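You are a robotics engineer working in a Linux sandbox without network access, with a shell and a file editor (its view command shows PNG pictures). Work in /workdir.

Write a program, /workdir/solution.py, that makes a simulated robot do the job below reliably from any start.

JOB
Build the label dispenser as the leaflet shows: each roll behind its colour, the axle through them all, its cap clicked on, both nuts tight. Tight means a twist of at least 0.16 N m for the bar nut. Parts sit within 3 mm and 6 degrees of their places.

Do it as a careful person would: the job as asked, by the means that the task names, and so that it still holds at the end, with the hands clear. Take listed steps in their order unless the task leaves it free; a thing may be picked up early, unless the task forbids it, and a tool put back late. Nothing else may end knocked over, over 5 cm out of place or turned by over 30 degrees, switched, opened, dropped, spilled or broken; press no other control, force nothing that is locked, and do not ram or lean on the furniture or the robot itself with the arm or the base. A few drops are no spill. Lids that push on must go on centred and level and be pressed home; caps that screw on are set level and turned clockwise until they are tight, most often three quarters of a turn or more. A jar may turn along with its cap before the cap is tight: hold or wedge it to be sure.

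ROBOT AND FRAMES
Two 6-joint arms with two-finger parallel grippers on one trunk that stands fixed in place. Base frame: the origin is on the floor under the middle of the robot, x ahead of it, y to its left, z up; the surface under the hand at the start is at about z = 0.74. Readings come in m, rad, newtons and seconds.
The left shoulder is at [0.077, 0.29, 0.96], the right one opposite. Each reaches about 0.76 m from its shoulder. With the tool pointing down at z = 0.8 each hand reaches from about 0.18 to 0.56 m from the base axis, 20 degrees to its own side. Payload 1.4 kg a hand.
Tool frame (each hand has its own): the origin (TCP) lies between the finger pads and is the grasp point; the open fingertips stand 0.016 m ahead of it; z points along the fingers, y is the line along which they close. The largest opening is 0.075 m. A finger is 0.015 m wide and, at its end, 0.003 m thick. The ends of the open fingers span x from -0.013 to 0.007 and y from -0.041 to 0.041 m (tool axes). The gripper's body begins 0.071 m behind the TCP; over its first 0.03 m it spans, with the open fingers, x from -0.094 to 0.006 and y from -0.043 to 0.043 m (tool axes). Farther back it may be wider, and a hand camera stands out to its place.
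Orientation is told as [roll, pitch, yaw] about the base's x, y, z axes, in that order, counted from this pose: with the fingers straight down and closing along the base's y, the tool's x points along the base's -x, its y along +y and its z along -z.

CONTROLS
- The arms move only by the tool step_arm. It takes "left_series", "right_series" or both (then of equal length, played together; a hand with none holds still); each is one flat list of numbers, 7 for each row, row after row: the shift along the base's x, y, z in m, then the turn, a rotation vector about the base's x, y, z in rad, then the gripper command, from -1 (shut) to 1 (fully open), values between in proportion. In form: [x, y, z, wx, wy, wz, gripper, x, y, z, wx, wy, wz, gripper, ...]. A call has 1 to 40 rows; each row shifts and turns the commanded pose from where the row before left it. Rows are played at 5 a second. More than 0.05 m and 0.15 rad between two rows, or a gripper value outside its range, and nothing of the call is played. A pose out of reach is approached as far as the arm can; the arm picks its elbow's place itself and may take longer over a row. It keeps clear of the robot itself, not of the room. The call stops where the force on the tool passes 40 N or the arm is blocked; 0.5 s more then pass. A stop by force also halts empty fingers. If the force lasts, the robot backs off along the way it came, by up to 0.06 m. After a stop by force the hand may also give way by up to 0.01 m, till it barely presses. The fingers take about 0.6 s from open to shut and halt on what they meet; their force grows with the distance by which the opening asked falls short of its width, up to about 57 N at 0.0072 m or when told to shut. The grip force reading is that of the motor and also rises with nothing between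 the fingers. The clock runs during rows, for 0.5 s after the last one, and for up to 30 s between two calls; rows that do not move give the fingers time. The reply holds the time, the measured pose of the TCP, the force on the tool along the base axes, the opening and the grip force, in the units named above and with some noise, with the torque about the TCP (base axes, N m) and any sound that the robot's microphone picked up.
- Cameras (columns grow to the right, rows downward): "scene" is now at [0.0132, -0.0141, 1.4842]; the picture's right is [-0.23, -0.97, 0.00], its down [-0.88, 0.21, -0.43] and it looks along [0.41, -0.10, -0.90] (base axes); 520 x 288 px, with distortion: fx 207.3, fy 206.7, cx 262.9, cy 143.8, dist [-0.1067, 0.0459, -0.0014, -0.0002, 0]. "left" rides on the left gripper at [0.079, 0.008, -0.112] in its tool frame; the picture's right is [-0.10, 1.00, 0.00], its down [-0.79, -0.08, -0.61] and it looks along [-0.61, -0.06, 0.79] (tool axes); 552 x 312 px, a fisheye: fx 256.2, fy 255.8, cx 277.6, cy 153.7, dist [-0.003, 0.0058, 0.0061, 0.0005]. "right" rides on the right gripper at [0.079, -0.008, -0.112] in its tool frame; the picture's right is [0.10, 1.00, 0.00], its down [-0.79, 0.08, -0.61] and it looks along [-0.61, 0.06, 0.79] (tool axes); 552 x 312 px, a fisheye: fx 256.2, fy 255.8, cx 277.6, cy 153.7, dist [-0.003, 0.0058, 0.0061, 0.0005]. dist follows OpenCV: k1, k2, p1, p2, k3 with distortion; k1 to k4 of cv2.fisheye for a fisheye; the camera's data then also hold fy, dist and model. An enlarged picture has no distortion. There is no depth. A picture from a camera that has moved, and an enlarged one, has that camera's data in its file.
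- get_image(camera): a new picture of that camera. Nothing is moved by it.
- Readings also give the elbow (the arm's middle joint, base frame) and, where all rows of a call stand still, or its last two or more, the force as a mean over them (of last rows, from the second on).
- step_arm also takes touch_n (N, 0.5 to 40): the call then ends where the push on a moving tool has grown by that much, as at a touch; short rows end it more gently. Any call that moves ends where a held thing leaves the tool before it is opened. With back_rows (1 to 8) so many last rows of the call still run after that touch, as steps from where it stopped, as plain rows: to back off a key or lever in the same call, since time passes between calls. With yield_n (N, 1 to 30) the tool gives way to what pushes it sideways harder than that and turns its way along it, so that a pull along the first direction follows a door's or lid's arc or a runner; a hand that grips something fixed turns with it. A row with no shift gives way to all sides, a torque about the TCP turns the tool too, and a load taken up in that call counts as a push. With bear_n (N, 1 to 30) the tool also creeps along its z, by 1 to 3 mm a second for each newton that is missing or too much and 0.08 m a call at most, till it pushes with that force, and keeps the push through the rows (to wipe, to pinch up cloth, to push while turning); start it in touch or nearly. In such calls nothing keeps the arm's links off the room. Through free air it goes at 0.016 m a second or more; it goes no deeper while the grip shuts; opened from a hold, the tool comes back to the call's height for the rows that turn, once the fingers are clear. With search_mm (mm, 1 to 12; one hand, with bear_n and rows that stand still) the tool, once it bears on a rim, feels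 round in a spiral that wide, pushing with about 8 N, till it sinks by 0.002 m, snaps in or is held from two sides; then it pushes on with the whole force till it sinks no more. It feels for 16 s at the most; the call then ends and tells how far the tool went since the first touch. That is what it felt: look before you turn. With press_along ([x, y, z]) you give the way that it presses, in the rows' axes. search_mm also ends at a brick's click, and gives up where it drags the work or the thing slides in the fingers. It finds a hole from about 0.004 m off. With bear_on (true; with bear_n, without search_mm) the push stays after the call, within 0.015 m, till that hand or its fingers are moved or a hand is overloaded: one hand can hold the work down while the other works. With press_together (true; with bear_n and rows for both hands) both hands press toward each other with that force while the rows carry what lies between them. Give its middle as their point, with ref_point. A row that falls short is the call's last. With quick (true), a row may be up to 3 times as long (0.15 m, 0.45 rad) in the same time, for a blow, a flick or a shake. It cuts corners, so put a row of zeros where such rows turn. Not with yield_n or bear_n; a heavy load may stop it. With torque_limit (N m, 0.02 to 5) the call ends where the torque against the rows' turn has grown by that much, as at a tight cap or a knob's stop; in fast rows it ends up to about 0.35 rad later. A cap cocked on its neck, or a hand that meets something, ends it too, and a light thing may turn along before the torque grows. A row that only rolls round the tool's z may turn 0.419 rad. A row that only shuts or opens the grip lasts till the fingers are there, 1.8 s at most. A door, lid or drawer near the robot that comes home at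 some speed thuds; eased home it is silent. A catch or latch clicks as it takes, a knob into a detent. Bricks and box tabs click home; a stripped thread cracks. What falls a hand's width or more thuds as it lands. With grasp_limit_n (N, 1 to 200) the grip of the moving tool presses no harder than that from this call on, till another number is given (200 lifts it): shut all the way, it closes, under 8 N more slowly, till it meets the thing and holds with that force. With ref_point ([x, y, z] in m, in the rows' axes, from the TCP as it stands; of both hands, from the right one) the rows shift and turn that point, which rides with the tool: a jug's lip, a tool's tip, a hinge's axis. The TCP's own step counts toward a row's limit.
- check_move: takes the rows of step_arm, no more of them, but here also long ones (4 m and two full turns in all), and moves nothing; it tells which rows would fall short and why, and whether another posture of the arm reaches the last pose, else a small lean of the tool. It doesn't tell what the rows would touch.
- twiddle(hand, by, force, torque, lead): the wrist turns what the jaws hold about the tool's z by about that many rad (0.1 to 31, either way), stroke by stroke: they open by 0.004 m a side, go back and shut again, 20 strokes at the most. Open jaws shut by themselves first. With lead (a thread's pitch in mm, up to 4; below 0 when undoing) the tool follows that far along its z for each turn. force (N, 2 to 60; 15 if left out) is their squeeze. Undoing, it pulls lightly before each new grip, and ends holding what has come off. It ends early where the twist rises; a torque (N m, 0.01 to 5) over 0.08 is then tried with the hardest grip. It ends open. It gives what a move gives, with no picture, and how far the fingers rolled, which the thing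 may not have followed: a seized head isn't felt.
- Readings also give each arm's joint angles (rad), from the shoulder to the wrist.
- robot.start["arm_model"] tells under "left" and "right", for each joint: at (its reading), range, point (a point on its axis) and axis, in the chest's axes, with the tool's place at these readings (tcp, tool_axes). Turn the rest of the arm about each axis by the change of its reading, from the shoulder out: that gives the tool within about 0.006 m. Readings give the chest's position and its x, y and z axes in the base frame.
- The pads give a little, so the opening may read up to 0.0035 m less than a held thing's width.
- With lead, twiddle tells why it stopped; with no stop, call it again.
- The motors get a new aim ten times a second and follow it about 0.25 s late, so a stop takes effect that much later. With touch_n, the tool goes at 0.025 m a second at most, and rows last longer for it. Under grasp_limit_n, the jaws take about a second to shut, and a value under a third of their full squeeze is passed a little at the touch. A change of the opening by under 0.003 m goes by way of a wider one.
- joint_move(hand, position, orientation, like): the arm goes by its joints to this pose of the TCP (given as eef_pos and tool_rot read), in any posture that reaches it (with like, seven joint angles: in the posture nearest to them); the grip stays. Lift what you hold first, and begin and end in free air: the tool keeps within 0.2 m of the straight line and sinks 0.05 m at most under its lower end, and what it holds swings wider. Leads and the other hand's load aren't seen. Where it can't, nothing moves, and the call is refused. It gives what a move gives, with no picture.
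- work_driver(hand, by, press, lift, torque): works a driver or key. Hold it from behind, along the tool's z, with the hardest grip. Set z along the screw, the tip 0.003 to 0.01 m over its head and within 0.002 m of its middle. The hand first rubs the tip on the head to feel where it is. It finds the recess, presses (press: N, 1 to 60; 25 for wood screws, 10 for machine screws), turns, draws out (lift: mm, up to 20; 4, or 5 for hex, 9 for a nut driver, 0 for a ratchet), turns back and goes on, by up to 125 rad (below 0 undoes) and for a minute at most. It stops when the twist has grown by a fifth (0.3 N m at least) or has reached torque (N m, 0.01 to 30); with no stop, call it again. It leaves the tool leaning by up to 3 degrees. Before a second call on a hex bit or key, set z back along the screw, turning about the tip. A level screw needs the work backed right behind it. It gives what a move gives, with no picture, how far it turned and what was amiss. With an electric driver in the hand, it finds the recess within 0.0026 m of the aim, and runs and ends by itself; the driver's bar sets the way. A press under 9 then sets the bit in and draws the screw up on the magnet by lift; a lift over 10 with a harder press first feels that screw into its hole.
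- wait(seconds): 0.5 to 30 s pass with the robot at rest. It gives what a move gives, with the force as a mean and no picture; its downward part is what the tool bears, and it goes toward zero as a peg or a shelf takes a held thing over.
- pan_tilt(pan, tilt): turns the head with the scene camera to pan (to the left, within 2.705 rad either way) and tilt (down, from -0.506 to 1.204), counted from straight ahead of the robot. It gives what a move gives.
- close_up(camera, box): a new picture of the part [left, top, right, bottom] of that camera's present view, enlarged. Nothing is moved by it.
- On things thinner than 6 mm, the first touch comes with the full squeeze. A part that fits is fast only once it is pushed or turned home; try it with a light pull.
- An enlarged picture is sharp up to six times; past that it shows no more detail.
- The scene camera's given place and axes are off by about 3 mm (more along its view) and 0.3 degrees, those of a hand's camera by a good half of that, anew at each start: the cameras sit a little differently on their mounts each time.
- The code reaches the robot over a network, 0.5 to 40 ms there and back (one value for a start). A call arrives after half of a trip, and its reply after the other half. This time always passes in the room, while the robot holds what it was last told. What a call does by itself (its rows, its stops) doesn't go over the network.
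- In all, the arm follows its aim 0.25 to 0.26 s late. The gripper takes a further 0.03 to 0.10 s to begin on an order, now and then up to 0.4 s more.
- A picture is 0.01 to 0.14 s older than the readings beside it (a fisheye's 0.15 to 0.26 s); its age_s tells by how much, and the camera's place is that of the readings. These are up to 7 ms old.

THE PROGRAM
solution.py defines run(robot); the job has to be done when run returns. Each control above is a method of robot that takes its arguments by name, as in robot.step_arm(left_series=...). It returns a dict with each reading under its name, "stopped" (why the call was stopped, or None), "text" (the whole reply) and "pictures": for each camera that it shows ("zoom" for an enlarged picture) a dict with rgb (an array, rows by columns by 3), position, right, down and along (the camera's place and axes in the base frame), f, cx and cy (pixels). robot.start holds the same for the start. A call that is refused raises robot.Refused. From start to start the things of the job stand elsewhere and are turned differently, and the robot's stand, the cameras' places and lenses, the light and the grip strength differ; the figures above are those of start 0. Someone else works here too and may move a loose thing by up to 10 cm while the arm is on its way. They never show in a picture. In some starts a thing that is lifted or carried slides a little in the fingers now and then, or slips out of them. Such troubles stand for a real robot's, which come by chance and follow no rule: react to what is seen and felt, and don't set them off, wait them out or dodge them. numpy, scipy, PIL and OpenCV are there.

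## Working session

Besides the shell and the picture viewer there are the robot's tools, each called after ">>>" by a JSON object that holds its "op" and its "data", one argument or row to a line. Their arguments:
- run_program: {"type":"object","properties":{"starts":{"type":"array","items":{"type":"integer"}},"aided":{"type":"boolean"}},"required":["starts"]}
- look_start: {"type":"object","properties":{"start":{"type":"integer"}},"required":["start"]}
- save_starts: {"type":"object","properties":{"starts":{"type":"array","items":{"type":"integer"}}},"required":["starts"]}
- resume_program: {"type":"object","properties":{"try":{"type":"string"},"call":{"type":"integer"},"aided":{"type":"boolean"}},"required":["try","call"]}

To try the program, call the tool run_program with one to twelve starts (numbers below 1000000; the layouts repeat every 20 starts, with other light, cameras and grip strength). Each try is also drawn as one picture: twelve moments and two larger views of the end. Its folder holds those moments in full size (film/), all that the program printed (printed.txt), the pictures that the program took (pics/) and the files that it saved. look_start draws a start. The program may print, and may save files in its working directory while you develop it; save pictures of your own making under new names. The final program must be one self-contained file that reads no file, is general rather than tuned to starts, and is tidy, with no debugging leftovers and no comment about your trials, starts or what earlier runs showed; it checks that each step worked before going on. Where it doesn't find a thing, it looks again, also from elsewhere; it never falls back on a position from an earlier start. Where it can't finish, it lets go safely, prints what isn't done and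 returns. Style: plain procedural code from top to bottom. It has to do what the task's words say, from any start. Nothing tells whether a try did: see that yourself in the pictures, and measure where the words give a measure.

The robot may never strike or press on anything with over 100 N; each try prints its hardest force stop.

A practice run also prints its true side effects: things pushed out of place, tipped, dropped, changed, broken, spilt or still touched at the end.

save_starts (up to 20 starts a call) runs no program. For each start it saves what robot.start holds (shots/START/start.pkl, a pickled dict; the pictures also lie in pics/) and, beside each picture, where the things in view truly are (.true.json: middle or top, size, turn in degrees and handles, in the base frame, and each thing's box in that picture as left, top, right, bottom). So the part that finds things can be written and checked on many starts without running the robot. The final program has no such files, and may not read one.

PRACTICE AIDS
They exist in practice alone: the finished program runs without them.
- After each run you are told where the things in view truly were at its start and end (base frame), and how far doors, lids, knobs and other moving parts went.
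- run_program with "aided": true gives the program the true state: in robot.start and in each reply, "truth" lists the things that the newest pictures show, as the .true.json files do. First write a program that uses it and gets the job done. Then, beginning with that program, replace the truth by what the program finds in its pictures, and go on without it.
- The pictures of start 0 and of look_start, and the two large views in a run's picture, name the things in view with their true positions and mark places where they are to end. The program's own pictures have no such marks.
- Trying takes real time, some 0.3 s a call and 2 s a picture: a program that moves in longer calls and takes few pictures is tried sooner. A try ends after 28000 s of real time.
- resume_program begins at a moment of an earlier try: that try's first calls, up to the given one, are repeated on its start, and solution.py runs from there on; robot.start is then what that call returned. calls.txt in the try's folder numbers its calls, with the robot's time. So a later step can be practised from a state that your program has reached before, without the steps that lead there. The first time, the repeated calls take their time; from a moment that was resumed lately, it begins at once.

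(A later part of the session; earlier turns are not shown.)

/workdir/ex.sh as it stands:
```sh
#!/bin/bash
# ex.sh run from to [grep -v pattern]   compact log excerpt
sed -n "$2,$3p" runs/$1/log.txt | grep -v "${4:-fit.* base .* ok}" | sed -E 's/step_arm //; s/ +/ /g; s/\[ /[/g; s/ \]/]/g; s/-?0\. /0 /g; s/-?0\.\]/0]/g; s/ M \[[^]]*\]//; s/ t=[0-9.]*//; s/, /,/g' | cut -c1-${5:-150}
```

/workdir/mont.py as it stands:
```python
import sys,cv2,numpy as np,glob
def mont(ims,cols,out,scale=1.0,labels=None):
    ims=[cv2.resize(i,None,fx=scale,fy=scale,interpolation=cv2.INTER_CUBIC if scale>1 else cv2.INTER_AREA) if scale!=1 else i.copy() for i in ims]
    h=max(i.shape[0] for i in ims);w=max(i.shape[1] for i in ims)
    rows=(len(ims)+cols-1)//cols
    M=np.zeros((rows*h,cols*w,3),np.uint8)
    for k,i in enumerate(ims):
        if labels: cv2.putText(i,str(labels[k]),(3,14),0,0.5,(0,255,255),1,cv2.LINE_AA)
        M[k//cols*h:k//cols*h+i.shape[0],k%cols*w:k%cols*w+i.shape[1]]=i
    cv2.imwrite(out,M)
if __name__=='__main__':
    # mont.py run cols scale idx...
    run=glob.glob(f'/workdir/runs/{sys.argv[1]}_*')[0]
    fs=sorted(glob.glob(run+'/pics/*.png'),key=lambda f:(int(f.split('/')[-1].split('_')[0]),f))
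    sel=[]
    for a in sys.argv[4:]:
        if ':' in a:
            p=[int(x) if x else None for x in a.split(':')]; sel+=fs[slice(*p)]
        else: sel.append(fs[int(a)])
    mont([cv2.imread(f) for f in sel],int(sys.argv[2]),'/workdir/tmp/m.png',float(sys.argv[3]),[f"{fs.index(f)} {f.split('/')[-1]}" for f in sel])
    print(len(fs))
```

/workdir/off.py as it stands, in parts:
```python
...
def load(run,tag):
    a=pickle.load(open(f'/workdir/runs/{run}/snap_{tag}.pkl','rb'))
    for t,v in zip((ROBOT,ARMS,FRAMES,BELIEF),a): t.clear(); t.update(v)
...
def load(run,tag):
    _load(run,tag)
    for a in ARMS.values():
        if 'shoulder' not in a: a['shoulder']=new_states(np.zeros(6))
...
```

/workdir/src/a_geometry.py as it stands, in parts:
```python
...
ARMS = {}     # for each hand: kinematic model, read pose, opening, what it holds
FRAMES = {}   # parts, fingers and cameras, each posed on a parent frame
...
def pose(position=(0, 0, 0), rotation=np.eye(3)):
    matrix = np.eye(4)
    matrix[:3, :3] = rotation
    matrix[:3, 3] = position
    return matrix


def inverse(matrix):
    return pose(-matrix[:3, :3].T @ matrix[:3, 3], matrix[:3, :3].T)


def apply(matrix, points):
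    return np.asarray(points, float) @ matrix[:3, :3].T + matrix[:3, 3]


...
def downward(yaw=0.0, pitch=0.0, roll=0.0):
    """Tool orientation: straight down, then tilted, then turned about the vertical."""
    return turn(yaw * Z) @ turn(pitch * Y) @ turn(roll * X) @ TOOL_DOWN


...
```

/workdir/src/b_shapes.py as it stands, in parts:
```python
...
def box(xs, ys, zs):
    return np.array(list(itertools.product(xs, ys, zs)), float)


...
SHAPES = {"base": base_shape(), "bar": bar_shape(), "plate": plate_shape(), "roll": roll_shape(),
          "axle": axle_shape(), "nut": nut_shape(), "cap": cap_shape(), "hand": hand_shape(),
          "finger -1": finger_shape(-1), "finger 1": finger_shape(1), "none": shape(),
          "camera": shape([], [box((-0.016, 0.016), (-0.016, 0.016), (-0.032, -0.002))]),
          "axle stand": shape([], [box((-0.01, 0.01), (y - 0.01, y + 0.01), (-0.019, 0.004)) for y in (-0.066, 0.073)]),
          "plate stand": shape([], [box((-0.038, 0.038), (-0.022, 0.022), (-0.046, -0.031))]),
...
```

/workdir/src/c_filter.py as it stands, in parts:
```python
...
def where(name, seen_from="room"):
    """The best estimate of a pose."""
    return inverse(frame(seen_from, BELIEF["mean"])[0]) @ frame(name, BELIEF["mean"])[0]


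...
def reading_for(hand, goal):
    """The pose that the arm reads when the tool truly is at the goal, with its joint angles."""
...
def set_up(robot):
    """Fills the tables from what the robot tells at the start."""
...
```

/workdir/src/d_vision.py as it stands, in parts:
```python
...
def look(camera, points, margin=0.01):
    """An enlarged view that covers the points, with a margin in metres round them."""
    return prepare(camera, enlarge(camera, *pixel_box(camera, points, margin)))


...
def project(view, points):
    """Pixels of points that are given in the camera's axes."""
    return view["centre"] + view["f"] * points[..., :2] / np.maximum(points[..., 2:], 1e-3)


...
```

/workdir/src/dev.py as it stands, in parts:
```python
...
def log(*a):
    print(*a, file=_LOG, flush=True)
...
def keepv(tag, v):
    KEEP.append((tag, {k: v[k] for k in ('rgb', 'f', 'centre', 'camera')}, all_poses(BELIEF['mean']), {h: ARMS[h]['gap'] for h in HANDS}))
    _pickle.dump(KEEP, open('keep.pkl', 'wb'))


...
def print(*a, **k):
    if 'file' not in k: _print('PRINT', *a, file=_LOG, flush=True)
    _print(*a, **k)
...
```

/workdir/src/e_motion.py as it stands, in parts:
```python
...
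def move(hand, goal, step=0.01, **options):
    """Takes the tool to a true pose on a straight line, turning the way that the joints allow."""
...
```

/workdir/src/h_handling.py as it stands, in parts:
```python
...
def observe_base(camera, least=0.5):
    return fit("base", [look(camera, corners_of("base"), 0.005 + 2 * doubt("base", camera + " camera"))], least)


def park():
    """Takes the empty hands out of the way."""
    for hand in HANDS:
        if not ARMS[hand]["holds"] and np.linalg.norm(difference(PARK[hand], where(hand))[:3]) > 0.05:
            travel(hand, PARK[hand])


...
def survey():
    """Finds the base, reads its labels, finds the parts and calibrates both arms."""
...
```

```bash
cd /workdir && ./ex.sh 025_start72 1860 1917 "fit.* base .* ok\|feel_along\|TRUE" | cut -c1-125 | grep -v "n=3 d=\[[-0-9. ]* 7\. \|n=3 d=\[[-0-9.]* 6.9"; for r in runs/025_start*; do echo -n "$r "; grep "est axle" $r/log.txt | tail -3 | head -1; done
```

```text
#933 right n=3 d=[-0.02 3.74 0.03 0 0 0] p [0.3829,-0.1322,0.8039] F [-4.1,-3.3,2.3] gap 0.0092 
 fit724 axle ['r','s'] ok 0.75 156 0.847 moved [0 0 0 0.1 0.1 0]
 fit725 axle ['r','s'] ok 0.75 156 0.861 moved [0 0 0.1 0.1 0.1 0]
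 fit726 axle ['r','s'] ok 0.752 157 0.815 moved [0 0 0.1 0.1 0.1 0]
#936 right n=2 d=[0 0 0 0 0 0] p [0.3831,-0.1325,0.8042] F [0.0,0.2,0.4] gap 0.0211 
#937 right n=5 d=[0 0 58.05 0 0 0] p [0.384,-0.1312,0.8598] F [0.5,-0.7,-2.3] gap 0.0211 
>> plan_route axle [0 -93.87 30 0 0 0] . . . 0.08987451295167931
 plan right 1.19 False from [381.93 -211.25 813.03 13.49 13.49 -89.23] to [381.93 -211.25 813.03 13.49 13.49 -89.23] 0.5
>> take axle .
#938 right n=25 d=[-2.95 -76.48 1.02 2.17 51.53 -172.2] p [0.3815,-0.2088,0.8599] F [0.8,0.1,-2.2] gap 0.0402 
 fit727 axle ['r'] ok 0.929 112 1.69 moved [-0.5 -2.6 -1.4 0.6 0.2 -0.2]
#940 right n=3 d=[-0.21 -1.75 -22.87 0.69 -0.32 -0.55] p [0.3795,-0.21,0.8381] F [1.4,-0.2,0.8] gap 0.0402 
>> steer right . . 0.003
 fit728 axle ['r'] ok 0.907 107 0.771 moved [-0.5 -0.1 -0.8 0.1 0.1 0.1]
 steer -> 1.85
#942 right n=5 d=[1.78 -0.49 -32.38 0.09 0.08 0.27] p [0.3818,-0.2114,0.8076] F [0.6,0.8,2.7] gap 0.0402 
>> steer right . . 0.0015 2
 fit729 axle ['r'] ok 0.882 102 0.629 moved [-0.1 -0.6 -0.3 0.1 0 0]
 steer -> 1.11
#944 right n=2 d=[0 0 0 0 0 0] {'grasp_limit_n': 200} p [0.382,-0.2111,0.8068] F [-0.5,0.3,1.4] gap 0.0228 
 fit731 axle ['r','s'] ok 0.79 200 2.85 moved [-1.8 0 0.3 -0.1 -0.1 0.8]
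>> feed_axle -0.0035000000000000174
#947 right n=2 d=[-1.25 0.17 2.76 -0.96 0 -0.48] p [0.3813,-0.211,0.8086] F [3.9,-0.6,-3.8] gap 0.0228 
#948 right n=4 d=[0.03 7. 0.06 0 0 0] p [0.3806,-0.2042,0.8088] F [2.9,-1.5,-2.6] gap 0.0228 
#949 right n=4 d=[0.03 7. 0.06 0 0 0] p [0.3805,-0.1965,0.8086] F [3.7,-0.7,-1.0] gap 0.0228 
#950 right n=4 d=[0.03 7. 0.06 0 0 0] p [0.3807,-0.1898,0.8088] F [-1.9,-1.5,-0.2] gap 0.0228 
#951 right n=4 d=[0.03 7. 0.06 0 0 0] p [0.3808,-0.1825,0.8088] F [-1.8,-1.2,-0.1] gap 0.0228 
#952 right n=4 d=[0.03 7. 0.06 0 0 0] p [0.381,-0.1765,0.809] F [-0.6,-0.8,0.8] gap 0.0228 
 fit733 axle ['r','s'] ok 0.763 169 0.872 moved [0 0 0.3 0.1 0 0]
#955 right n=2 d=[-0.33 0.05 0.9 -0.29 0 -0.11] p [0.3811,-0.1762,0.81] F [-0.3,-0.4,-1.9] gap 0.0228 
#956 right n=4 d=[0.02 7. 0.07 0 0 0] p [0.3809,-0.1701,0.81] F [2.7,-0.6,-1.3] gap 0.0228 
#957 right n=4 d=[0.02 7. 0.07 0 0 0] p [0.3806,-0.1621,0.8099] F [3.1,-2.5,0.3] gap 0.0228 
#958 right n=4 d=[0.02 7. 0.07 0 0 0] p [0.3808,-0.1563,0.8101] F [-2.2,-1.2,-0.1] gap 0.0228 
#959 right n=4 d=[0.02 7. 0.07 0 0 0] p [0.3805,-0.1488,0.8103] F [-3.5,-0.4,1.0] gap 0.0228 
#960 right n=4 d=[0.02 7. 0.07 0 0 0] p [0.3811,-0.1416,0.8105] F [-2.6,-0.9,0.7] gap 0.0228 
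 fit735 axle ['r','s'] ok 0.762 122 0.688 moved [0 0 0.5 0.2 0 0]
#963 right n=2 d=[-0.54 -0.04 -0.22 0.17 0 -0.21] p [0.3802,-0.141,0.8106] F [2.7,0.0,0.5] gap 0.0228 
#964 right n=4 d=[0 7. 0.08 0 0 0] p [0.3803,-0.1347,0.8104] F [-2.1,-1.2,0.8] gap 0.0228 
#965 right n=4 d=[0 7. 0.08 0 0 0] p [0.38,-0.1277,0.8103] F [-3.4,-2.3,1.8] gap 0.0228 
#966 right n=4 d=[0 7. 0.08 0 0 0] p [0.38,-0.1208,0.8103] F [0.5,-1.1,1.4] gap 0.0228 
#967 right n=4 d=[0 6.77 0.08 0 0 0] p [0.38,-0.1137,0.8106] F [-0.1,-3.5,0.9] gap 0.0228 
 fit737 axle ['r','s'] ok 0.697 33 1.09 moved [0 -0.5 0.2 0 0 0]
 fit738 axle ['r','s'] ok 0.788 33 0.845 moved [0 -0.1 12.4 6. -0.1 0]
 fit739 axle ['r','s'] ok 0.848 33 0.34 moved [0 -0.2 12. 5.9 -0.1 0]
SNAP s17 call 969 wall 2009 cpu 127
runs/025_start60 runs/025_start61 runs/025_start62 runs/025_start63 runs/025_start65 runs/025_start66 runs/025_start67 runs/025_start68 runs/025_start69 runs/025_start71 runs/025_start72 runs/025_start73 
```

```bash
cd /workdir && cat build.py && cat > exp13.py <<'E'
def run(robot):
    set_up(robot)
    survey()
    park()
    base = where("base")[:3, 3]
    k = 0
    for yaw in (0.0, 1.57):
        goal = pose((0.38, 0.12, 0.90), downward(yaw))
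        ARMS["left"]["opening"] = 0.023
        move("left", goal, 0.03)
        observe_base("left")
        if k == 0:
            target = apply(where("left"), (-0.03, 0, -0.1))
            rot = downward(1.57, -0.9)
            mount = FRAMES["right camera"]["local"]
            sight = rot @ mount[:3, :3] @ Z
            g = pose(target - 0.36 * Y - rot @ mount[:3, 3], rot)
            log(sight, reading_for("right", g)[2])
            move("right", g, 0.03)
            observe_base("right")
        v = look("right", apply(where("left"), box((-0.12, 0.1), (-0.06, 0.06), (-0.22, 0.02))), 0.0)
        keepv(f"hand{k}", v); k += 1
        v = look("scene", apply(where("left"), box((-0.12, 0.1), (-0.06, 0.06), (-0.22, 0.02))), 0.0)
        keepv(f"hand{k}", v); k += 1
E
python build.py exp13.py
```

```text
import sys,glob
# build.py [exp.py] [--final]
parts=sorted(glob.glob('/workdir/src/[a-z]_*.py'))
s=''.join(open(p).read() for p in parts)
if '--final' not in sys.argv:
    s+='\n\n'+open('/workdir/src/dev.py').read()
    for a in sys.argv[1:]: s+=open(a).read()
else: s=s.rstrip()+'\n'
compile(s,'solution.py','exec')
open('/workdir/solution.py','w').write(s)
```

>>> {"op": "run_program", "data": {
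  "starts": [3],
  "aided": true
}}

```text
start 3: the program ran to its end; ended at 58 s after 36 calls; force stops 0; side effects: none; picture: runs/026_start3/film.png
truly, at the start (base frame, m): end plate middle [0.307, 0.332, 0.787], turned -90.0 degrees; divider middle [0.307, 0.406, 0.787], turned -90.0 degrees; divider middle [0.307, 0.184, 0.787], turned -90.0 degrees; divider middle [0.307, 0.295, 0.787], turned -90.0 degrees; divider middle [0.307, 0.369, 0.787], turned -90.0 degrees; divider middle [0.307, 0.258, 0.787], turned -90.0 degrees; end plate middle [0.307, 0.221, 0.787], turned -90.0 degrees; red label roll middle [0.282, -0.375, 0.779], turned -51.0 degrees; orange label roll middle [0.397, -0.215, 0.779], turned -51.0 degrees; yellow label roll middle [0.282, -0.295, 0.779], turned -51.0 degrees; green label roll middle [0.282, -0.215, 0.779], turned -51.0 degrees; blue label roll middle [0.397, -0.375, 0.779], turned -51.0 degrees; purple label roll middle [0.397, -0.295, 0.779], turned -51.0 degrees; axle middle [0.417, -0.004, 0.768], turned -19.0 degrees; guide bar middle [0.469, 0.0, 0.765], turned -90.0 degrees; axle cap middle [0.432, 0.16, 0.759], turned 33.0 degrees
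truly, at the end (base frame, m): end plate middle [0.307, 0.332, 0.787], turned -90.0 degrees; divider middle [0.307, 0.406, 0.787], turned -90.0 degrees; divider middle [0.307, 0.184, 0.787], turned -90.0 degrees; divider middle [0.307, 0.295, 0.787], turned -90.0 degrees; divider middle [0.307, 0.369, 0.787], turned -90.0 degrees; divider middle [0.307, 0.258, 0.787], turned -90.0 degrees; end plate middle [0.307, 0.221, 0.787], turned -90.0 degrees; red label roll middle [0.282, -0.375, 0.779], turned -51.0 degrees; orange label roll middle [0.397, -0.215, 0.779], turned -51.0 degrees; yellow label roll middle [0.282, -0.295, 0.779], turned -51.0 degrees; green label roll middle [0.282, -0.215, 0.779], turned -51.0 degrees; blue label roll middle [0.397, -0.375, 0.779], turned -51.0 degrees; purple label roll middle [0.397, -0.295, 0.779], turned -51.0 degrees; axle middle [0.417, -0.004, 0.768], turned -19.0 degrees; guide bar middle [0.469, 0.0, 0.765], turned -90.0 degrees; axle cap middle [0.432, 0.16, 0.759], turned 33.0 degrees
```

```bash
cd /workdir && python build.py && cat > t37.py <<'E'
exec(open('off.py').read())
K=pickle.load(open('runs/026_start3/keep.pkl','rb')); ims=[]
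for t,v,P,g in K:
    im=np.ascontiguousarray((np.clip((v['rgb'][...,::-1]/255.)**0.5,0,1)*255).astype(np.uint8)); s=1.5
    im=cv2.resize(im,None,fx=s,fy=s,interpolation=cv2.INTER_CUBIC)
    print(t,'eye in tool',apply(inverse(P['left']),P[v['camera']][:3,3]))
    for fr,kind in (('left body','hand'),('left camera','camera'),('left finger 1','finger 1'),('left finger -1','finger -1')):
        for c in SHAPES[kind]['corners']:
            px=project(v,apply(inverse(P[v['camera']])@P[fr],c))*s
            cv2.polylines(im,[cv2.convexHull(px.astype(np.int32))],True,(0,0,255),1)
    ims.append(im)
mont([ims[0],ims[2]],2,'tmp/m.png')
E
python t37.py
```

```text
hand0 eye in tool [-0.03 -0.36 -0.1 ]
hand1 eye in tool [ 0.37 -0.12 -0.58]
hand2 eye in tool [ 0.36 -0.03 -0.1 ]
hand3 eye in tool [ 0.12  0.37 -0.58]
```

View /workdir/tmp/m.png

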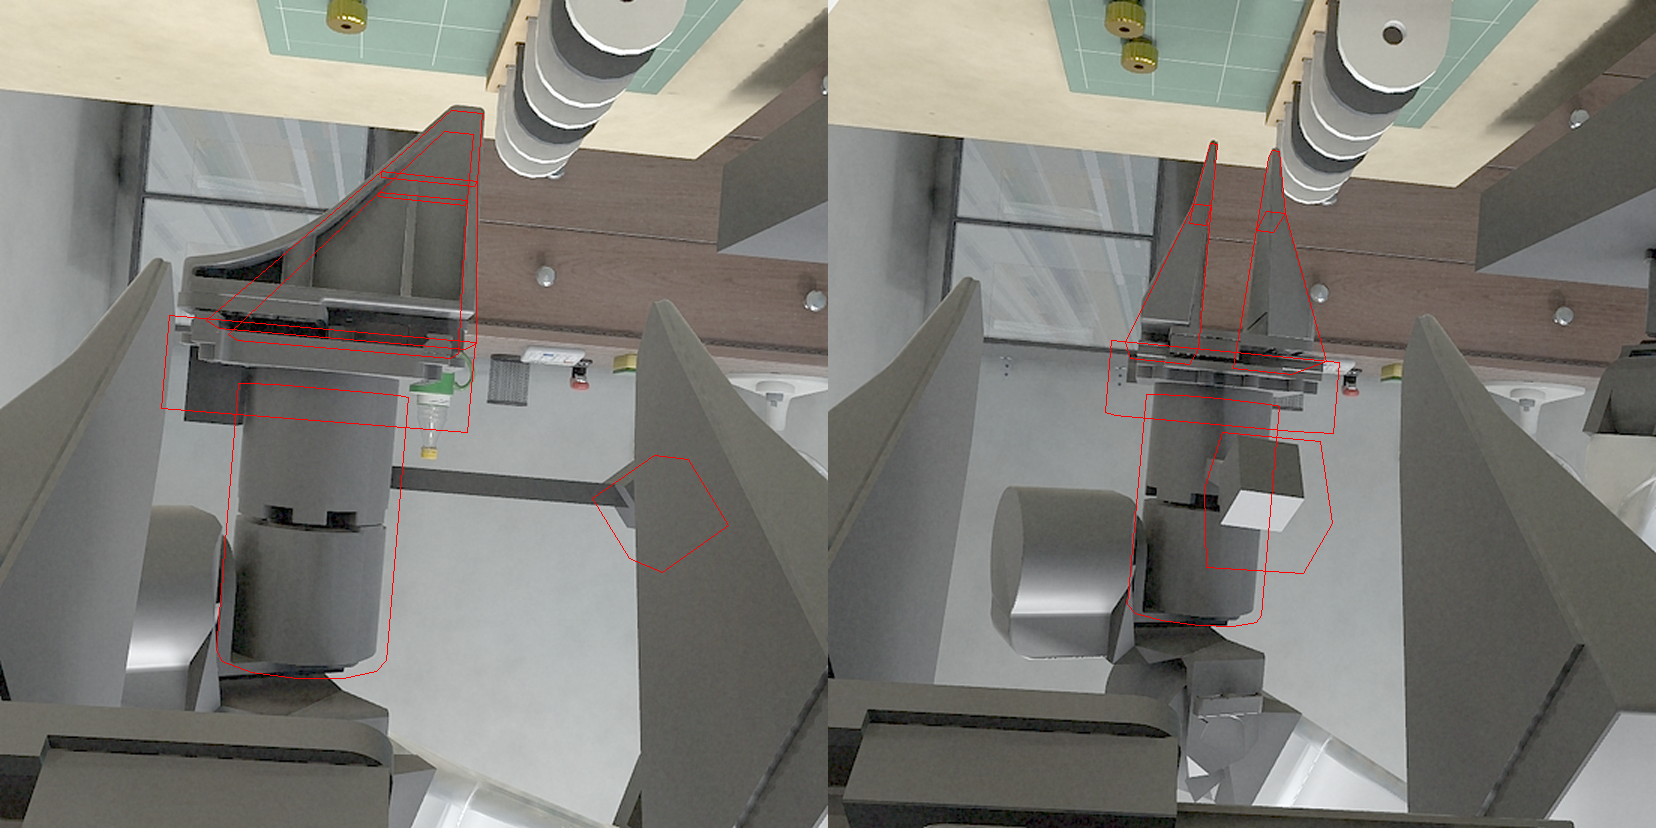

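```bash
cd /workdir && cat > forces.py <<'E'
import re,sys,glob
import numpy as np
for run in sorted(sum([glob.glob(f'runs/{a}*') for a in sys.argv[1:]],[])):
    ctx='';step='';out={}
    for i,l in enumerate(open(run+'/log.txt')):
        if l.startswith('>> '):
            w=l.split()
            if w[1] in('put_in','screw_on','click_cap','push_axle_home'): step=' '.join(w[1:4]).split('[')[0].replace('put_in ','').strip()
            ctx=w[1]
        m=re.search(r' F \[(.*?)\]',l)
        if m:
            f=np.linalg.norm(np.array(m[1].split(','),float))
            if f>22 and f>out.get((step,ctx),(0,))[0]: out[step,ctx]=(round(f),i+1)
    print(run[5:],' '.join(f"{k[0]}/{k[1]}:{v[0]}@{v[1]}" for k,v in out.items()))
E
python forces.py 025; grep -n "PRINT T" runs/025_start{60,62,66,68,73}/log.txt | cut -c1-120; n=$(grep -n "PRINT T" runs/025_start60/log.txt | cut -d: -f1); ./ex.sh 025_start60 $((n-12)) $((n+60)) "fit.*base .* ok\|'s'\] FAIL" | cut -c1-130 | head -50
```

```text
025_start60 
025_start61 
025_start62 
025_start63 
025_start65 
025_start66 
025_start67 
025_start68 
025_start69 
025_start71 
025_start72 click_cap/steer:37@1952 click_cap/feel_along:24@2003
025_start73 
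runs/025_start60/log.txt:197:PRINT Trying again: the bar slipped out of the right hand.
runs/025_start60/log.txt:2405:PRINT The dispenser is built.
runs/025_start62/log.txt:251:PRINT Trying again: the nut 1 is not where it was.
runs/025_start62/log.txt:791:PRINT Trying again: the end plate 1 is not where it was.
runs/025_start62/log.txt:1988:PRINT The dispenser is built.
runs/025_start66/log.txt:1962:PRINT Trying again: the cap does not click on.
runs/025_start66/log.txt:2073:PRINT The dispenser is built.
runs/025_start68/log.txt:1884:PRINT Trying again: the roll 5 does not go into its seat.
runs/025_start68/log.txt:2188:PRINT Trying again: the cap does not click on.
runs/025_start68/log.txt:2284:PRINT The dispenser is built.
runs/025_start73/log.txt:1648:PRINT Trying again: the roll 5 does not sit right.
runs/025_start73/log.txt:1966:PRINT The dispenser is built.bash: 197
2405: arithmetic syntax error in expression (error token is "2405")
```

```bash
cd /workdir && ./ex.sh 025_start60 186 250 "fit.*base .* ok\|'s'\] FAIL" | cut -c1-130 | head -48; echo; ./ex.sh 025_start62 245 252 | cut -c1-130;  ./ex.sh 025_start62 784 792 | cut -c1-130; grep "sits nut 1\|sits end plate 1" runs/025_start62/log.txt | head -5
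```

```text
 fit147 bar ['r'] ok 1 127 0.673 moved [0.2 0.8 -1.4 0.1 0.1 0.1]
#29 right n=5 d=[-1.75 0.86 -62.19 -0.86 -0.11 0.47] p [0.4649,-0.0977,0.8059] F [-0.3,-0.2,2.2] gap 0.0323 
>> steer right . . 0.003
 fit148 bar ['r'] ok 1 127 0.282 moved [0.2 0.5 0 0.1 0 0.1]
 steer -> 1.01
#31 right n=5 d=[0.26 0.98 -31.33 -0.24 -0.15 0.04] p [0.4661,-0.0964,0.7738] F [-4.7,-2.8,1.4] gap 0.0323 
>> steer right . . 0.0015 2
 fit149 bar ['r'] ok 0.784 111 0.487 moved [0.2 -0.1 0 0.2 0 0]
 steer -> 1.02
#33 right n=2 d=[0 0 0 0 0 0] {'grasp_limit_n': 200} p [0.466,-0.0969,0.7737] F [-1.9,-1.6,2.2] gap 0.0154 
#34 right n=7 d=[0 0 89.76 0 0 0] p [0.4658,-0.0972,0.8593] F [4.5,2.2,0.4] gap 0.0 stopped in row 7 (right hand): the held thing 
PRINT Trying again: the bar slipped out of the right hand.
>> withdraw
#35 right n=2 d=[0 0 0 0 0 0] p [0.4661,-0.0964,0.8607] F [-3.0,-1.5,-0.8] gap 0.012 
>> put_in bar [-52. 0 7.6 0 0 0]
>> find bar .
#36 right n=15 d=[-218.61 -390.03 103.82 3.85 4.97 -90.16] p [0.2466,-0.4875,0.9628] F [-3.5,4.5,-2.6] gap 0.012 
 fit152 bar ['s'] ok 0.737 247 0.804 moved [-0.7 0.7 1.4 -0.1 -0.2 0.3]
 fit153 bar ['s'] ok 0.782 248 0.562 moved [1.2 0.7 0 0.1 -0.2 0.4]
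 fit154 bar ['s'] ok 0.729 247 0.791 moved [-0.7 0.7 1.4 -0.1 -0.2 0.3]
 fit155 bar ['s'] ok 0.779 249 0.747 moved [-1. -1.7 -0.5 0 -0.2 0.4]
 fit156 bar ['s'] ok 0.63 243 0.889 moved [-0.1 -2.4 0.4 0 -0.2 0.3]
 fit157 bar ['s'] ok 0.622 249 0.588 moved [-1.1 0.8 -0.4 0 -0.2 0.4]
 fit158 bar ['s'] ok 0.636 247 1.59 moved [-4.1 1.9 -1. 0 -0.2 0.4]
 fit159 bar ['s'] ok 0.578 249 0.402 moved [-0.1 0.4 0.2 0 -0.2 0.3]
 fit161 bar ['s'] ok 0.572 243 0.396 moved [0.1 0.2 0.4 0 -0.2 0.3]
 fit162 bar ['s'] ok 0.779 249 0.326 moved [0.3 0 -0.2 0 -0.2 0]
 sits bar False [189.97 0.15 -13.87 0.5 0.17 -179.59]
>> plan_route bar [-52. 0 7.6 0 0 0] . . . 0.0
 plan right 0.4 False from [471.29 -94.34 779.39 -9.15 -9.36 89.95] to [283.89 -94.12 793.52 0 0 89.9] 2.6
>> take bar .
#46 right n=15 d=[219.71 391.11 -101.15 -8.22 -8.6 90.31] p [0.4686,-0.0974,0.8647] F [-5.5,-4.4,0.0] gap 0.0319 
 fit163 bar ['r'] ok 1 132 1.57 moved [1.5 0.7 -2.3 0 -0.7 -0.1]
#48 right n=5 d=[-3.67 0.64 -61.58 -0.45 -0.43 0.01] p [0.4643,-0.095,0.803] F [-0.4,-1.4,1.3] gap 0.0319 
>> steer right . . 0.003
 fit164 bar ['r'] ok 0.969 131 1.81 moved [0.6 2.5 -1.1 0.2 -0.5 0.3]
 steer -> 1.73
#50 right n=5 d=[1.49 0.88 -31.03 0.56 -0.87 -0.12] p [0.4658,-0.0949,0.7712] F [-5.8,-4.2,2.1] gap 0.0319 
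>> steer right . . 0.0015 2
 fit165 bar ['r'] ok 0.587 138 2.49 moved [2.9 0.7 -1.4 0.2 -0.3 -0.2]
 fit166 bar ['r'] ok 0.757 144 2.68 moved [3.3 -1.9 -3.2 -0.1 -0.2 -0.2]
 fit167 bar ['r'] ok 0.797 138 1.47 moved [3.4 -3.3 -3.5 0.3 -1. -0.1]
#52 right n=2 d=[2.5 -2.05 -1.94 -0.35 -0.11 -0.1] p [0.468,-0.0959,0.7697] F [-5.3,-2.4,1.5] gap 0.0319 
 fit168 bar ['r'] ok 0.701 127 1.01 moved [-0.7 -0.9 -0.7 0.3 0.1 -0.1]
 fit169 bar ['r'] ok 0.718 131 1.46 moved [-0.6 -3.3 -1.4 0.1 0.2 -0.2]
 fit170 bar ['r'] ok 0.763 139 1.71 moved [-0.5 -9.9 -2. 0.4 0.7 -0.1]
#54 right n=2 d=[-0.33 -1.7 -1.22 0.06 -0.06 0] p [0.4672,-0.0975,0.7678] F [1.0,1.4,3.0] gap 0.0319 
 fit171 bar ['r'] ok 0.781 128 0.61 moved [-0.3 -0.4 -0.5 0.2 0 0]

 fit161 nut 1 ['l'] ok 0.684 98 0.562 moved [-2.4 2.5 0.3 -1. 1.3 0]
#62 left n=5 d=[-2.01 2.74 -62.34 -0.83 1.04 0.6] p [0.4317,0.2518,0.7993] F [0.0,-0.8,1.8] gap 0.0399 
>> steer left . . 0.003
 fit162 nut 1 ['l'] FAIL 0.06 100 1.24 moved [0 0 0 0 0 0]
 fit163 nut 1 ['l'] FAIL 0.08 100 1.52 moved [0 0 0 0 0 0]
 fit164 nut 1 ['l'] FAIL 0.043 93 2.06 moved [0 0 0 0 0 0]
PRINT Trying again: the nut 1 is not where it was.
>> withdraw
 plan right 0.22 False from [302.54 16.68 828.95 1.05 -11.46 0.05] to [326.89 -151.69 812.91 0 -11.46 -0.03] 0.5
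>> take end plate 1 .
#355 left n=11 d=[-118.83 262.39 1.31 17.46 43.93 57.28] p [0.2544,0.4795,0.971] F [-2.6,-1.9,-2.0] gap 0.0745 
#356 right n=7 d=[25.9 195.58 4.89 2.43 -11.31 -9.16] p [0.306,0.0211,0.8664] F [-2.3,-1.6,-0.2] gap 0.0217 
 fit374 end plate 1 ['r'] FAIL 0.34 97 3.08 moved [0 0 0 0 0 0]
 fit375 end plate 1 ['r'] FAIL 0.407 91 2.29 moved [0 0 0 0 0 0]
 fit376 end plate 1 ['r'] FAIL 0.434 99 1.52 moved [0 0 0 0 0 0]
PRINT Trying again: the end plate 1 is not where it was.
>> withdraw
   sits nut 1 False [152.06 172.65 -40.06  -0.04  -0.1    0.04]
   sits nut 1 False [178.12 243.73 -39.48  -0.1   -0.07  -0.  ]
   sits end plate 1 False [-24.45 168.64  16.04   1.04  -0.     0.18]
   sits end plate 1 False [-25.22 434.6   -5.99  -0.02   0.12   0.57]
   sits end plate 1 True [ 0.53 -0.16  0.09 -0.1   0.18 -0.09]
```

```bash
cd /workdir && ./ex.sh 025_start66 1905 1945 "fit.*base .* ok\|right n=2" | cut -c1-125 | head -34; echo ======;  ./ex.sh 025_start68 2130 2170 "fit.*base .* ok\|right n=2" | cut -c1-125| head -34; python t36.py 025_start66/$(sed -n 1,1960p runs/025_start66/log.txt | grep -o "fit[0-9]* cap" | tail -1 | tr -dc 0-9) 025_start68/$(sed -n 1,2186p runs/025_start68/log.txt | grep -o "fit[0-9]* cap" | tail -1 | tr -dc 0-9) | grep -v joints
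```

```text
 fit703 cap ['l','s'] ok 0.937 111 1.29 moved [0 -0.3 0.2 -0.9 0.1 0.3]
#973 left n=3 d=[2.05 -4.88 -7.71 0.9 -0.13 -0.03] p [0.4293,0.0408,0.8122] F [-2.8,1.3,1.6] gap 0.0229 
 fit705 cap ['l','s'] ok 0.907 107 1.49 moved [0 0.1 0 -0.3 0 0.1]
#976 left n=2 d=[-0.76 -1.16 -0.06 0.82 0.3 0.08] p [0.4296,0.0382,0.8118] F [0.0,1.8,0.8] gap 0.0229 
 fit707 cap ['l','s'] ok 0.907 97 1.94 moved [0 0.3 -0.3 2.3 -0.1 0]
#979 left n=3 d=[-1.26 0.93 -0.57 -2.21 0.15 0.15] p [0.4285,0.0399,0.8099] F [0.1,0.3,0.8] gap 0.0229 
 fit709 cap ['l','s'] ok 0.906 106 1.2 moved [0 -0.8 0.3 -1.9 0.1 0]
#982 left n=2 d=[1.41 1.38 2.34 1.11 0.07 -0.12] p [0.4285,0.0404,0.8115] F [0.6,-0.3,-3.0] gap 0.0229 
 fit711 cap ['l','s'] ok 0.88 108 0.696 moved [0 0 0.1 -0.6 0 0]
#985 left n=3 d=[1.6 0.63 1.44 1.11 -0.54 -0.16] p [0.4305,0.041,0.8126] F [-0.4,0.6,-2.5] gap 0.0229 
 fit713 cap ['l','s'] ok 0.864 103 0.931 moved [0 0.2 0 -0.1 0 0]
#988 left n=2 d=[-1.25 -1.07 0.18 0.16 0.06 -0.18] p [0.4301,0.0402,0.8137] F [0.4,0.1,0.2] gap 0.0229 
 fit715 cap ['l','s'] ok 0.899 99 0.644 moved [0 0 0 0 0 0]
#991 left n=2 d=[-1.46 -0.88 -1.41 -0.13 -0.02 0.21] p [0.4285,0.04,0.812] F [3.4,-0.8,-1.1] gap 0.0229 
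 fit717 cap ['l','s'] ok 0.86 107 0.857 moved [0 0.1 0 0 0 0]
 steer -> 0.46
>> press_cap 0.025
>> feel_along left . 0.025 0.003 0.003
#994 left n=3 d=[-0.03 -3. 0.1 0 0 0] p [0.4279,0.0372,0.8121] F [-0.2,1.5,-0.1] gap 0.0229 
#995 left n=3 d=[-0.03 -3. 0.1 0 0 0] p [0.428,0.0338,0.8128] F [0.6,-0.2,1.9] gap 0.0229 
#996 left n=3 d=[-0.03 -3. 0.1 0 0 0] p [0.4282,0.0303,0.8126] F [-3.4,1.9,1.7] gap 0.0229 
#997 left n=3 d=[-0.03 -3. 0.1 0 0 0] p [0.4283,0.0279,0.8133] F [-3.2,1.6,2.0] gap 0.0229 
#998 left n=3 d=[-0.03 -3. 0.1 0 0 0] p [0.4286,0.0257,0.813] F [0.1,1.3,1.0] gap 0.0229 
#999 left n=3 d=[-0.03 -3. 0.1 0 0 0] p [0.4287,0.0223,0.8127] F [0.5,0.9,1.3] gap 0.0229 
#1000 left n=3 d=[-0.03 -3. 0.1 0 0 0] p [0.4285,0.0201,0.8123] F [-3.1,3.7,1.7] gap 0.0229 
#1001 left n=3 d=[-0.03 -3. 0.1 0 0 0] p [0.4288,0.0183,0.812] F [-4.1,4.2,3.1] gap 0.0229 
#1002 left n=3 d=[-0.03 -3. 0.1 0 0 0] p [0.4287,0.0162,0.8121] F [-4.8,5.8,2.9] gap 0.0229 
#1003 left n=2 d=[0.03 2.24 -0.07 0 0 0] p [0.4289,0.0167,0.812] F [0.9,2.4,4.2] gap 0.0229 
 feel_along -> True
#1005 left n=2 d=[-0.01 -1.5 0 0 0 0] p [0.4288,0.0161,0.812] F [-4.2,5.4,3.1] gap 0.0229 
#1007 left n=2 d=[-0.01 -1.5 0 0 0 0] p [0.429,0.0155,0.8119] F [-4.1,6.7,3.3] gap 0.0229 
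======
 fit773 cap ['l'] ok 1 80 0.582 moved [0.1 0.5 -0.5 0.1 0.3 0]
 steer -> 0.7
#1088 left n=2 d=[0 0 0 0 0 0] {'grasp_limit_n': 200} p [0.4828,0.0722,0.7765] F [1.2,0.3,0.5] gap 0.0228 
#1089 left n=8 d=[0 0 97.89 0 0 0] p [0.483,0.0722,0.8713] F [-0.6,0.4,-1.5] gap 0.0228 
#1090 left n=31 d=[-107.7 -83.87 15.78 -16.83 -127.23 -111.39] p [0.3764,-0.0125,0.8865] F [3.4,-1.3,-1.4] gap 0.0228 
 fit775 cap ['l','s'] ok 0.912 91 1.1 moved [0 0.5 0.4 -1.6 0 0.4]
#1093 left n=4 d=[-0.72 4.66 -58.36 0.88 -0.52 -0.66] p [0.3752,-0.0091,0.8301] F [0.1,-0.3,2.6] gap 0.0228 
>> steer left . . 0.001 8
 fit777 cap ['l','s'] ok 0.903 93 0.904 moved [0 0.4 0 0 0 0.1]
#1096 left n=3 d=[1.44 -4.05 -5.4 0.35 0.41 0.07] p [0.3771,-0.0129,0.8252] F [-3.3,1.5,1.5] gap 0.0228 
 fit779 cap ['l','s'] ok 0.817 93 0.725 moved [0 0 0 -0.3 0 0]
#1099 left n=2 d=[-1.79 -1.96 -0.23 0.47 0.29 0.04] p [0.3764,-0.0153,0.8257] F [-1.0,0.8,-0.3] gap 0.0228 
 fit781 cap ['l','s'] ok 0.862 94 0.486 moved [0 0 -0.1 0.5 0 0]
#1102 left n=2 d=[-1.07 0.12 -0.8 -0.49 0.22 0.2] p [0.3739,-0.0148,0.8239] F [1.3,0.4,0.8] gap 0.0228 
 fit783 cap ['l','s'] ok 0.851 94 0.509 moved [0 0.1 0 -0.1 0 -0.1]
#1105 left n=2 d=[1.34 -0.26 0.91 -0.48 -0.26 0.06] p [0.3742,-0.0151,0.8239] F [2.3,0.0,0.1] gap 0.0228 
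 fit785 cap ['l','s'] ok 0.882 93 0.516 moved [0 -0.2 0.1 -0.6 0 -0.1]
#1108 left n=2 d=[1.05 0.22 1.26 0.58 0.05 -0.15] p [0.3748,-0.0154,0.8249] F [-1.3,0.1,-2.8] gap 0.0228 
 fit787 cap ['l','s'] ok 0.904 94 0.552 moved [0 0 -0.2 1. 0 0]
 steer -> 0.6
>> press_cap 0.025
>> feel_along left . 0.025 0.003 0.003
#1111 left n=3 d=[-0.06 -3. 0.12 0 0 0] p [0.3761,-0.0173,0.8266] F [-1.1,1.3,-0.8] gap 0.0228 
#1112 left n=3 d=[-0.06 -3. 0.12 0 0 0] p [0.3751,-0.0208,0.8276] F [-1.7,2.0,0.2] gap 0.0228 
#1113 left n=3 d=[-0.06 -3. 0.12 0 0 0] p [0.3756,-0.0237,0.8281] F [-2.3,2.8,0.9] gap 0.0228 
#1114 left n=3 d=[-0.06 -3. 0.12 0 0 0] p [0.3756,-0.0261,0.828] F [-2.9,2.5,0.4] gap 0.0228 
#1115 left n=3 d=[-0.06 -3. 0.12 0 0 0] p [0.3748,-0.0289,0.8269] F [-3.0,2.9,0.5] gap 0.0228 
#1116 left n=3 d=[-0.06 -3. 0.12 0 0 0] p [0.3751,-0.031,0.8267] F [-1.8,2.7,0.5] gap 0.0228 
#1117 left n=3 d=[-0.06 -3. 0.12 0 0 0] p [0.3747,-0.0332,0.8262] F [-2.9,2.8,0.4] gap 0.0228 
#1118 left n=2 d=[0.04 2.1 -0.08 0 0 0] p [0.3751,-0.033,0.8266] F [-2.1,1.0,-0.2] gap 0.0228 
 feel_along -> True
#1120 left n=2 d=[0.01 -1.5 0 0 0 0] p [0.3751,-0.0336,0.8268] F [-2.6,1.7,-0.6] gap 0.0228 
025_start66/717 cap [ -0.15 137.1   29.72 -69.39 -69.3  -69.69] tool [ -0.07 145.01  34.71] z [-0.02 -0.83 -0.56] x [ 0.02  0.56 -0.83]
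   ['finger -1:axle 12 (low 21)', 'finger 1:axle 9 (low 21)', 'hand:plate stand 58 (low 69)', 'camera:plate stand 22 (low 14)']
   axle [ 1.22 -1.3  29.9  -0.47 -0.59 -0.19]
025_start68/787 cap [ -0.53 136.91  29.56 -69.33 -69.33 -68.92] tool [ -0.49 145.64  35.18] z [-0.   -0.81 -0.59] x [-0.    0.59 -0.81]
   ['finger -1:axle 11 (low 21)', 'finger 1:axle 11 (low 21)', 'hand:plate stand 59 (low 72)', 'camera:plate stand 26 (low 19)']
   axle [ 0.09 -3.12 29.36 -0.31 -0.18  0.  ]
```

```bash
cd /workdir && cat > caps.py <<'E'
import re,sys,glob
import numpy as np
for run in sorted(sum([glob.glob(f'runs/{a}*') for a in sys.argv[1:]],[])):
    on=False
    for l in open(run+'/log.txt'):
        if l.startswith('   plan left'): pl=l.split(' to ')[1].replace(']','').replace('[','').split()[3:6]
        if l.startswith('>> press_cap'): on=True; seq=[]; cmd=0; p0=None; R=None
        elif on and l.startswith('   press_cap'):
            on=False; print(run[5:],[round(float(x)) for x in pl],l.split()[-1],' '.join(seq[-11:]))
        elif on and l.startswith('#'):
            d=float(re.search(r'd=\[(.*?)\]',l)[1].split()[1]); p=float(re.search(r' p \[(.*?)\]',l)[1].split(',')[1]); F=np.array(re.search(r' F \[(.*?)\]',l)[1].split(','),float)
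            if ' left n' in l:
                if p0 is None: p0=p-d/1e3
                if d<0: seq.append(f"{(p0-p)*1e3:.1f}/{F[1]:.0f}"+('*' if 'snap' in l else ''))
            elif 'snap' in l: seq.append('*')
E
python caps.py 024 025
```

```text
024_start42 [-43, -43, -82] True 6.5/1 9.7/0 12.5/1 14.7/1 18.0/1 20.4/3 21.9/5 21.8/4 22.3/8 22.8/10 24.5/12*
024_start44 [-37, 37, 85] True 12.3/-0 14.3/1 17.0/2 20.1/2 21.4/4 21.1/4 22.2/5 22.4/6 23.1/7 23.5/10 24.8/10*
024_start47 [-43, -43, -82] True 8.8/1 11.7/1 14.9/2 17.5/2 18.9/4 20.2/7 19.7/4 20.3/7 20.8/8 21.0/9 22.0/12*
024_start49 [-37, 37, 85] True 9.7/1 11.9/1 14.4/0 17.8/1 19.8/3 21.7/5 21.7/6 22.6/7 23.1/9 23.9/10 25.2/11*
024_start54 [-47, 25, 78] False 5.6/0 8.6/3 10.3/5 10.5/6 10.7/6 11.7/8 12.1/9 12.6/9 13.5/11 14.3/13 14.5/14
024_start54 [-47, 25, 78] True 8.9/0 11.7/2 14.5/0 17.3/1 19.8/3 21.6/4 23.6/6 23.8/7 24.1/8 25.0/11 26.6/12*
024_start55 [-37, 37, 84] True 10.9/2 14.8/1 17.8/1 20.9/2 22.1/4 23.8/7 23.2/3 23.8/6 24.3/9 24.6/8 26.2/12*
025_start60 [-43, -43, -82] True 11.0/3 13.8/2 15.7/3 18.8/3 21.0/4 22.6/7 21.8/3 22.4/7 22.6/8 23.4/12 24.8/13*
025_start61 [-43, -43, -82] True 6.9/2 8.9/1 12.3/1 15.5/2 18.5/2 20.1/2 22.0/5 22.2/7 22.3/7 22.9/10 24.3/12*
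025_start62 [-43, -43, -82] True 3.0/0 5.2/1 9.2/1 11.6/1 13.9/2 17.5/1 19.1/4 21.0/7 20.9/4 21.3/7 22.2/9*
025_start63 [-43, -43, -82] True 3.0/2 6.1/-1 9.6/1 12.1/1 15.8/2 18.7/1 19.5/4 19.8/5 20.4/7 21.1/8 22.3/11*
025_start65 [-43, -43, -82] True 9.3/1 10.9/2 13.2/1 16.4/1 18.6/3 20.4/6 20.2/4 20.6/7 21.1/10 21.8/11 23.0/11*
025_start66 [-43, -43, -82] False 20.1/4 21.9/4 24.0/6 24.1/5 24.7/7 25.6/8 26.0/8 27.0/9 27.4/10 28.0/12 28.5/13
025_start66 [-43, -43, -82] True 17.3/4 21.1/2 22.3/4 24.2/7 24.0/7 24.5/7 25.2/10 25.8/10 26.3/12 * 27.4/14
025_start67 [-43, -43, -82] True 8.9/2 12.1/2 14.5/2 17.0/2 19.6/3 21.7/5 21.7/3 22.1/7 22.6/9 22.9/10 24.0/12*
025_start68 [-43, -43, -82] False 14.6/3 16.7/3 18.9/3 19.3/2 20.4/2 20.7/3 21.3/6 22.2/7 23.0/7 24.1/8 25.2/10
025_start68 [-43, -43, -82] True 14.5/2 16.8/3 19.2/2 21.9/5 23.7/6 23.3/2 24.1/6 24.9/7 26.1/7 26.4/10 28.2/12*
025_start69 [-37, 37, 84] True 9.2/1 12.1/2 14.9/1 18.0/1 20.1/4 21.9/6 22.2/6 22.4/8 23.0/9 23.9/11 25.4/12*
025_start71 [-43, -43, -82] True 6.3/2 9.3/2 11.9/2 14.8/3 18.1/1 20.0/3 22.0/6 24.3/10 24.7/9 25.7/11 27.3/13*
025_start72 [-47, 25, 78] False 20.9/1 23.6/2 26.2/3 26.9/4 27.5/8 28.3/11 28.7/13 29.7/16 30.3/18 31.0/20 31.6/22
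025_start73 [-37, 37, 84] True 11.0/1 13.3/0 15.8/2 18.8/2 21.1/4 23.2/8 22.6/7 23.2/7 23.9/10 24.2/9 25.4/11*
```

```bash
cd /workdir && n=$(grep -n ">> put_in roll 5" runs/025_start68/log.txt | head -1 | cut -d: -f1); ./ex.sh 025_start68 $n 1960 "fit.*ok\|n=3 d=\[[-0-9. ]* -[46]\. \|^#.*n=[2-9] d\|>> steer" | cut -c1-100 | awk 'NR<75'; echo =====;  ./ex.sh 025_start73 1622 1652 "fit.*base .* ok" | cut -c1-120
```

```text
>> put_in roll 5 [0 -51.5 30 0 0 0] .
 sits roll 5 False [62.77 -323.43 -21.68 0.03 0 -0.12]
>> plan_route roll 5 [0 -51.5 30 0 0 0] . . . 0.0
 plan right 1.3 False from [447.13 -518.12 781.64 -13.42 -13.5 -88.96] to [381.93 -195.17 803.31 -13
>> take roll 5 .
#879 left n=14 d=[-111.65 399.31 -8.3 25.04 36.9 85.73] p [0.2498,0.4944,0.9743] F [-1.5,-1.2,-0.4] 
#880 right n=25 d=[60.52 -444.27 0.29 -13.5 -11.96 -179.04] p [0.4451,-0.5159,0.8641] F [-4.6,3.4,-1
 steer -> 1.31
 steer -> 0.77
>> place right [0 -51.5 30 0 0 0]
#888 right n=15 d=[-66.93 321.1 -0.46 0.27 0.38 0.02] p [0.3808,-0.1986,0.8771] F [-3.3,-1.1,-1.2] g
>> watch left
#889 left n=14 d=[110.62 -400.52 9.03 -24.1 -33.54 -87.46] p [0.3603,0.0947,0.9825] F [0.6,-1.1,2.4]
 at [0.96 2.37 72.06 0.55 -0.5 0.77]
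 at [-0.33 2.33 64.15 0.13 0.1 -0.19]
 at [-1.01 0.88 58.01 0.05 0.23 -0.28]
 at [-0.93 0.89 56.37 0.01 -0.02 -0.12]
 at [-0.1 0.14 56.93 0.03 -0.1 -0.08]
 steer -> 0.53
>> feel_along right . 0.03893313246728604
 feel_along -> True
 at [0.64 2.17 55.07 -0.67 -0.16 0.28]
 at [1.43 3.38 75.74 -0.5 -0.28 0.26]
 at [0.04 1.64 66.12 -0.16 -0.04 -0.06]
 at [-0.35 -0.48 57.46 -0.13 -0.06 -0.23]
 steer -> 0.58
>> feel_along right . 0.03946308364715258
 feel_along -> True
 at [0.04 -6.77 55.09 0.04 0.03 -0.13]
 at [1.23 -6.56 73.52 0.13 0.08 -0.18]
 at [0.23 0.05 66.5 0.07 0.07 0.32]
 at [-0.44 0.01 57.98 0.09 0.07 0.18]
 steer -> 0.45
>> feel_along right . 0.03997645070405688
 feel_along -> True
 at [-1.28 1.25 54.91 -1.22 -0.43 0.07]
 at [-0.27 7.59 73.67 -0.13 -0.12 0]
 at [-0.1 1.68 65.06 -0.03 -0.23 -0.34]
 at [-0.35 0.19 58.36 0.32 0 -0.09]
 steer -> 0.38
>> feel_along right . 0.04036012269616408
 feel_along -> True
 at [-0.72 -8.41 54.94 -0.12 0.06 0.14]
PRINT Trying again: the roll 5 does not go into its seat.
>> withdraw
>> put_in roll 5 [0 -51.5 30 0 0 0] .
 sits roll 5 False [0.3 -9.03 74.44 0.03 0.03 0]
>> place right [0 -51.5 30 0 0 0]
>> watch left
 at [0.12 0.08 72.77 0.24 -0.12 0.26]
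 at [-0.53 0.66 63.87 0.16 0.02 0.1]
 at [-0.47 0.59 57.55 0.08 0.12 -0.16]
 steer -> 0.73
>> feel_along right . 0.03954985010789182
 feel_along -> True
 at [-0.62 1.82 55.04 -1.02 0.16 -0.1]
 at [0.93 6.11 73.74 -0.23 -0.03 -0.13]
 at [-0.84 0.82 64.03 -0.19 0.02 -0.41]
 at [-0.34 -0.2 57.95 -0.01 0.06 -0.11]
 steer -> 0.38
>> feel_along right . 0.03994572479117532
 feel_along -> True
 at [0.29 -6.22 55.13 -0.14 0.15 0.19]
 at [0.09 -6.75 75.7 -0.09 0.19 0.16]
 at [-0.04 -0.27 63.56 0.29 0.07 0.11]
 at [-0.18 0.52 57.92 0.33 -0.27 -0.16]
 steer -> 0.53
>> feel_along right . 0.03992100971991898
 feel_along -> False
=====
>> steer right . . 0.0009
 fit612 roll 5 ['r'] ok 0.66 53 0.471 moved [0 0 0 0 0 0]
 at [0.05 0.9 -0.22 -0.06 -0.04 0.07]
#797 right n=2 d=[-0.06 -0.9 1.42 0.06 0.04 -0.07] p [0.431,-0.0588,0.8071] F [0.3,0.0,0.3] gap 0.0529 
 fit614 roll 5 ['r'] FAIL 0.604 53 0.489 moved [0 0 0 0 0 0]
 fit615 roll 5 ['r','l'] ok 0.551 78 1.5 moved [0 0.4 0 0.7 0 0.2]
 fit616 roll 5 ['r','l'] ok 0.504 119 1.22 moved [-0.8 -1.3 3.1 -0.2 0.3 -0.1]
 fit617 roll 5 ['r','l'] FAIL 0.422 83 0.671 moved [0 0 0 0 0 0]
 at [-0.03 1.3 -0.37 0.62 -0.17 0.35]
#800 right n=2 d=[0 -1.2 1.66 -0.61 0.17 -0.35] p [0.4305,-0.06,0.8078] F [-0.2,-1.0,-1.2] gap 0.0529 
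 fit619 roll 5 ['r'] ok 0.765 51 0.467 moved [0 0 0 0.1 0 0]
 at [-0.53 -0.04 0.05 0.37 0.03 0.14]
 steer -> 0.6
 fit621 roll 5 ['r'] ok 0.712 52 0.273 moved [0 0 0 0 0 0]
 at [-0.5 -0.05 0.12 0.4 0.02 0.15]
>> leave right
#803 right n=2 d=[0 0 0 0 0 0] p [0.431,-0.0603,0.8081] F [-0.2,0.2,-1.2] gap 0.0648 
#804 right n=6 d=[0 0 62. 0 0 0] p [0.4305,-0.0609,0.8695] F [-0.2,0.3,-2.4] gap 0.0648 
 fit623 roll 5 ['r','l'] ok 0.732 138 2.07 moved [0.3 -1.9 2.3 0.6 0 0.6]
 fit624 roll 5 ['r','l'] ok 0.729 140 1.15 moved [0.3 -2. 2.3 0.6 0 0.6]
 sits roll 5 False [-0.17 -2.01 2.55 1.09 -14.95 0.57]
PRINT Trying again: the roll 5 does not sit right.
>> withdraw
>> put_in roll 5 [0 -51.5 30 0 0 0] .
 sits roll 5 False [-0.17 -2.01 2.55 1.09 -14.95 0.57]
>> plan_route roll 5 [0 -51.5 30 0 0 0] . . . 0.0
```

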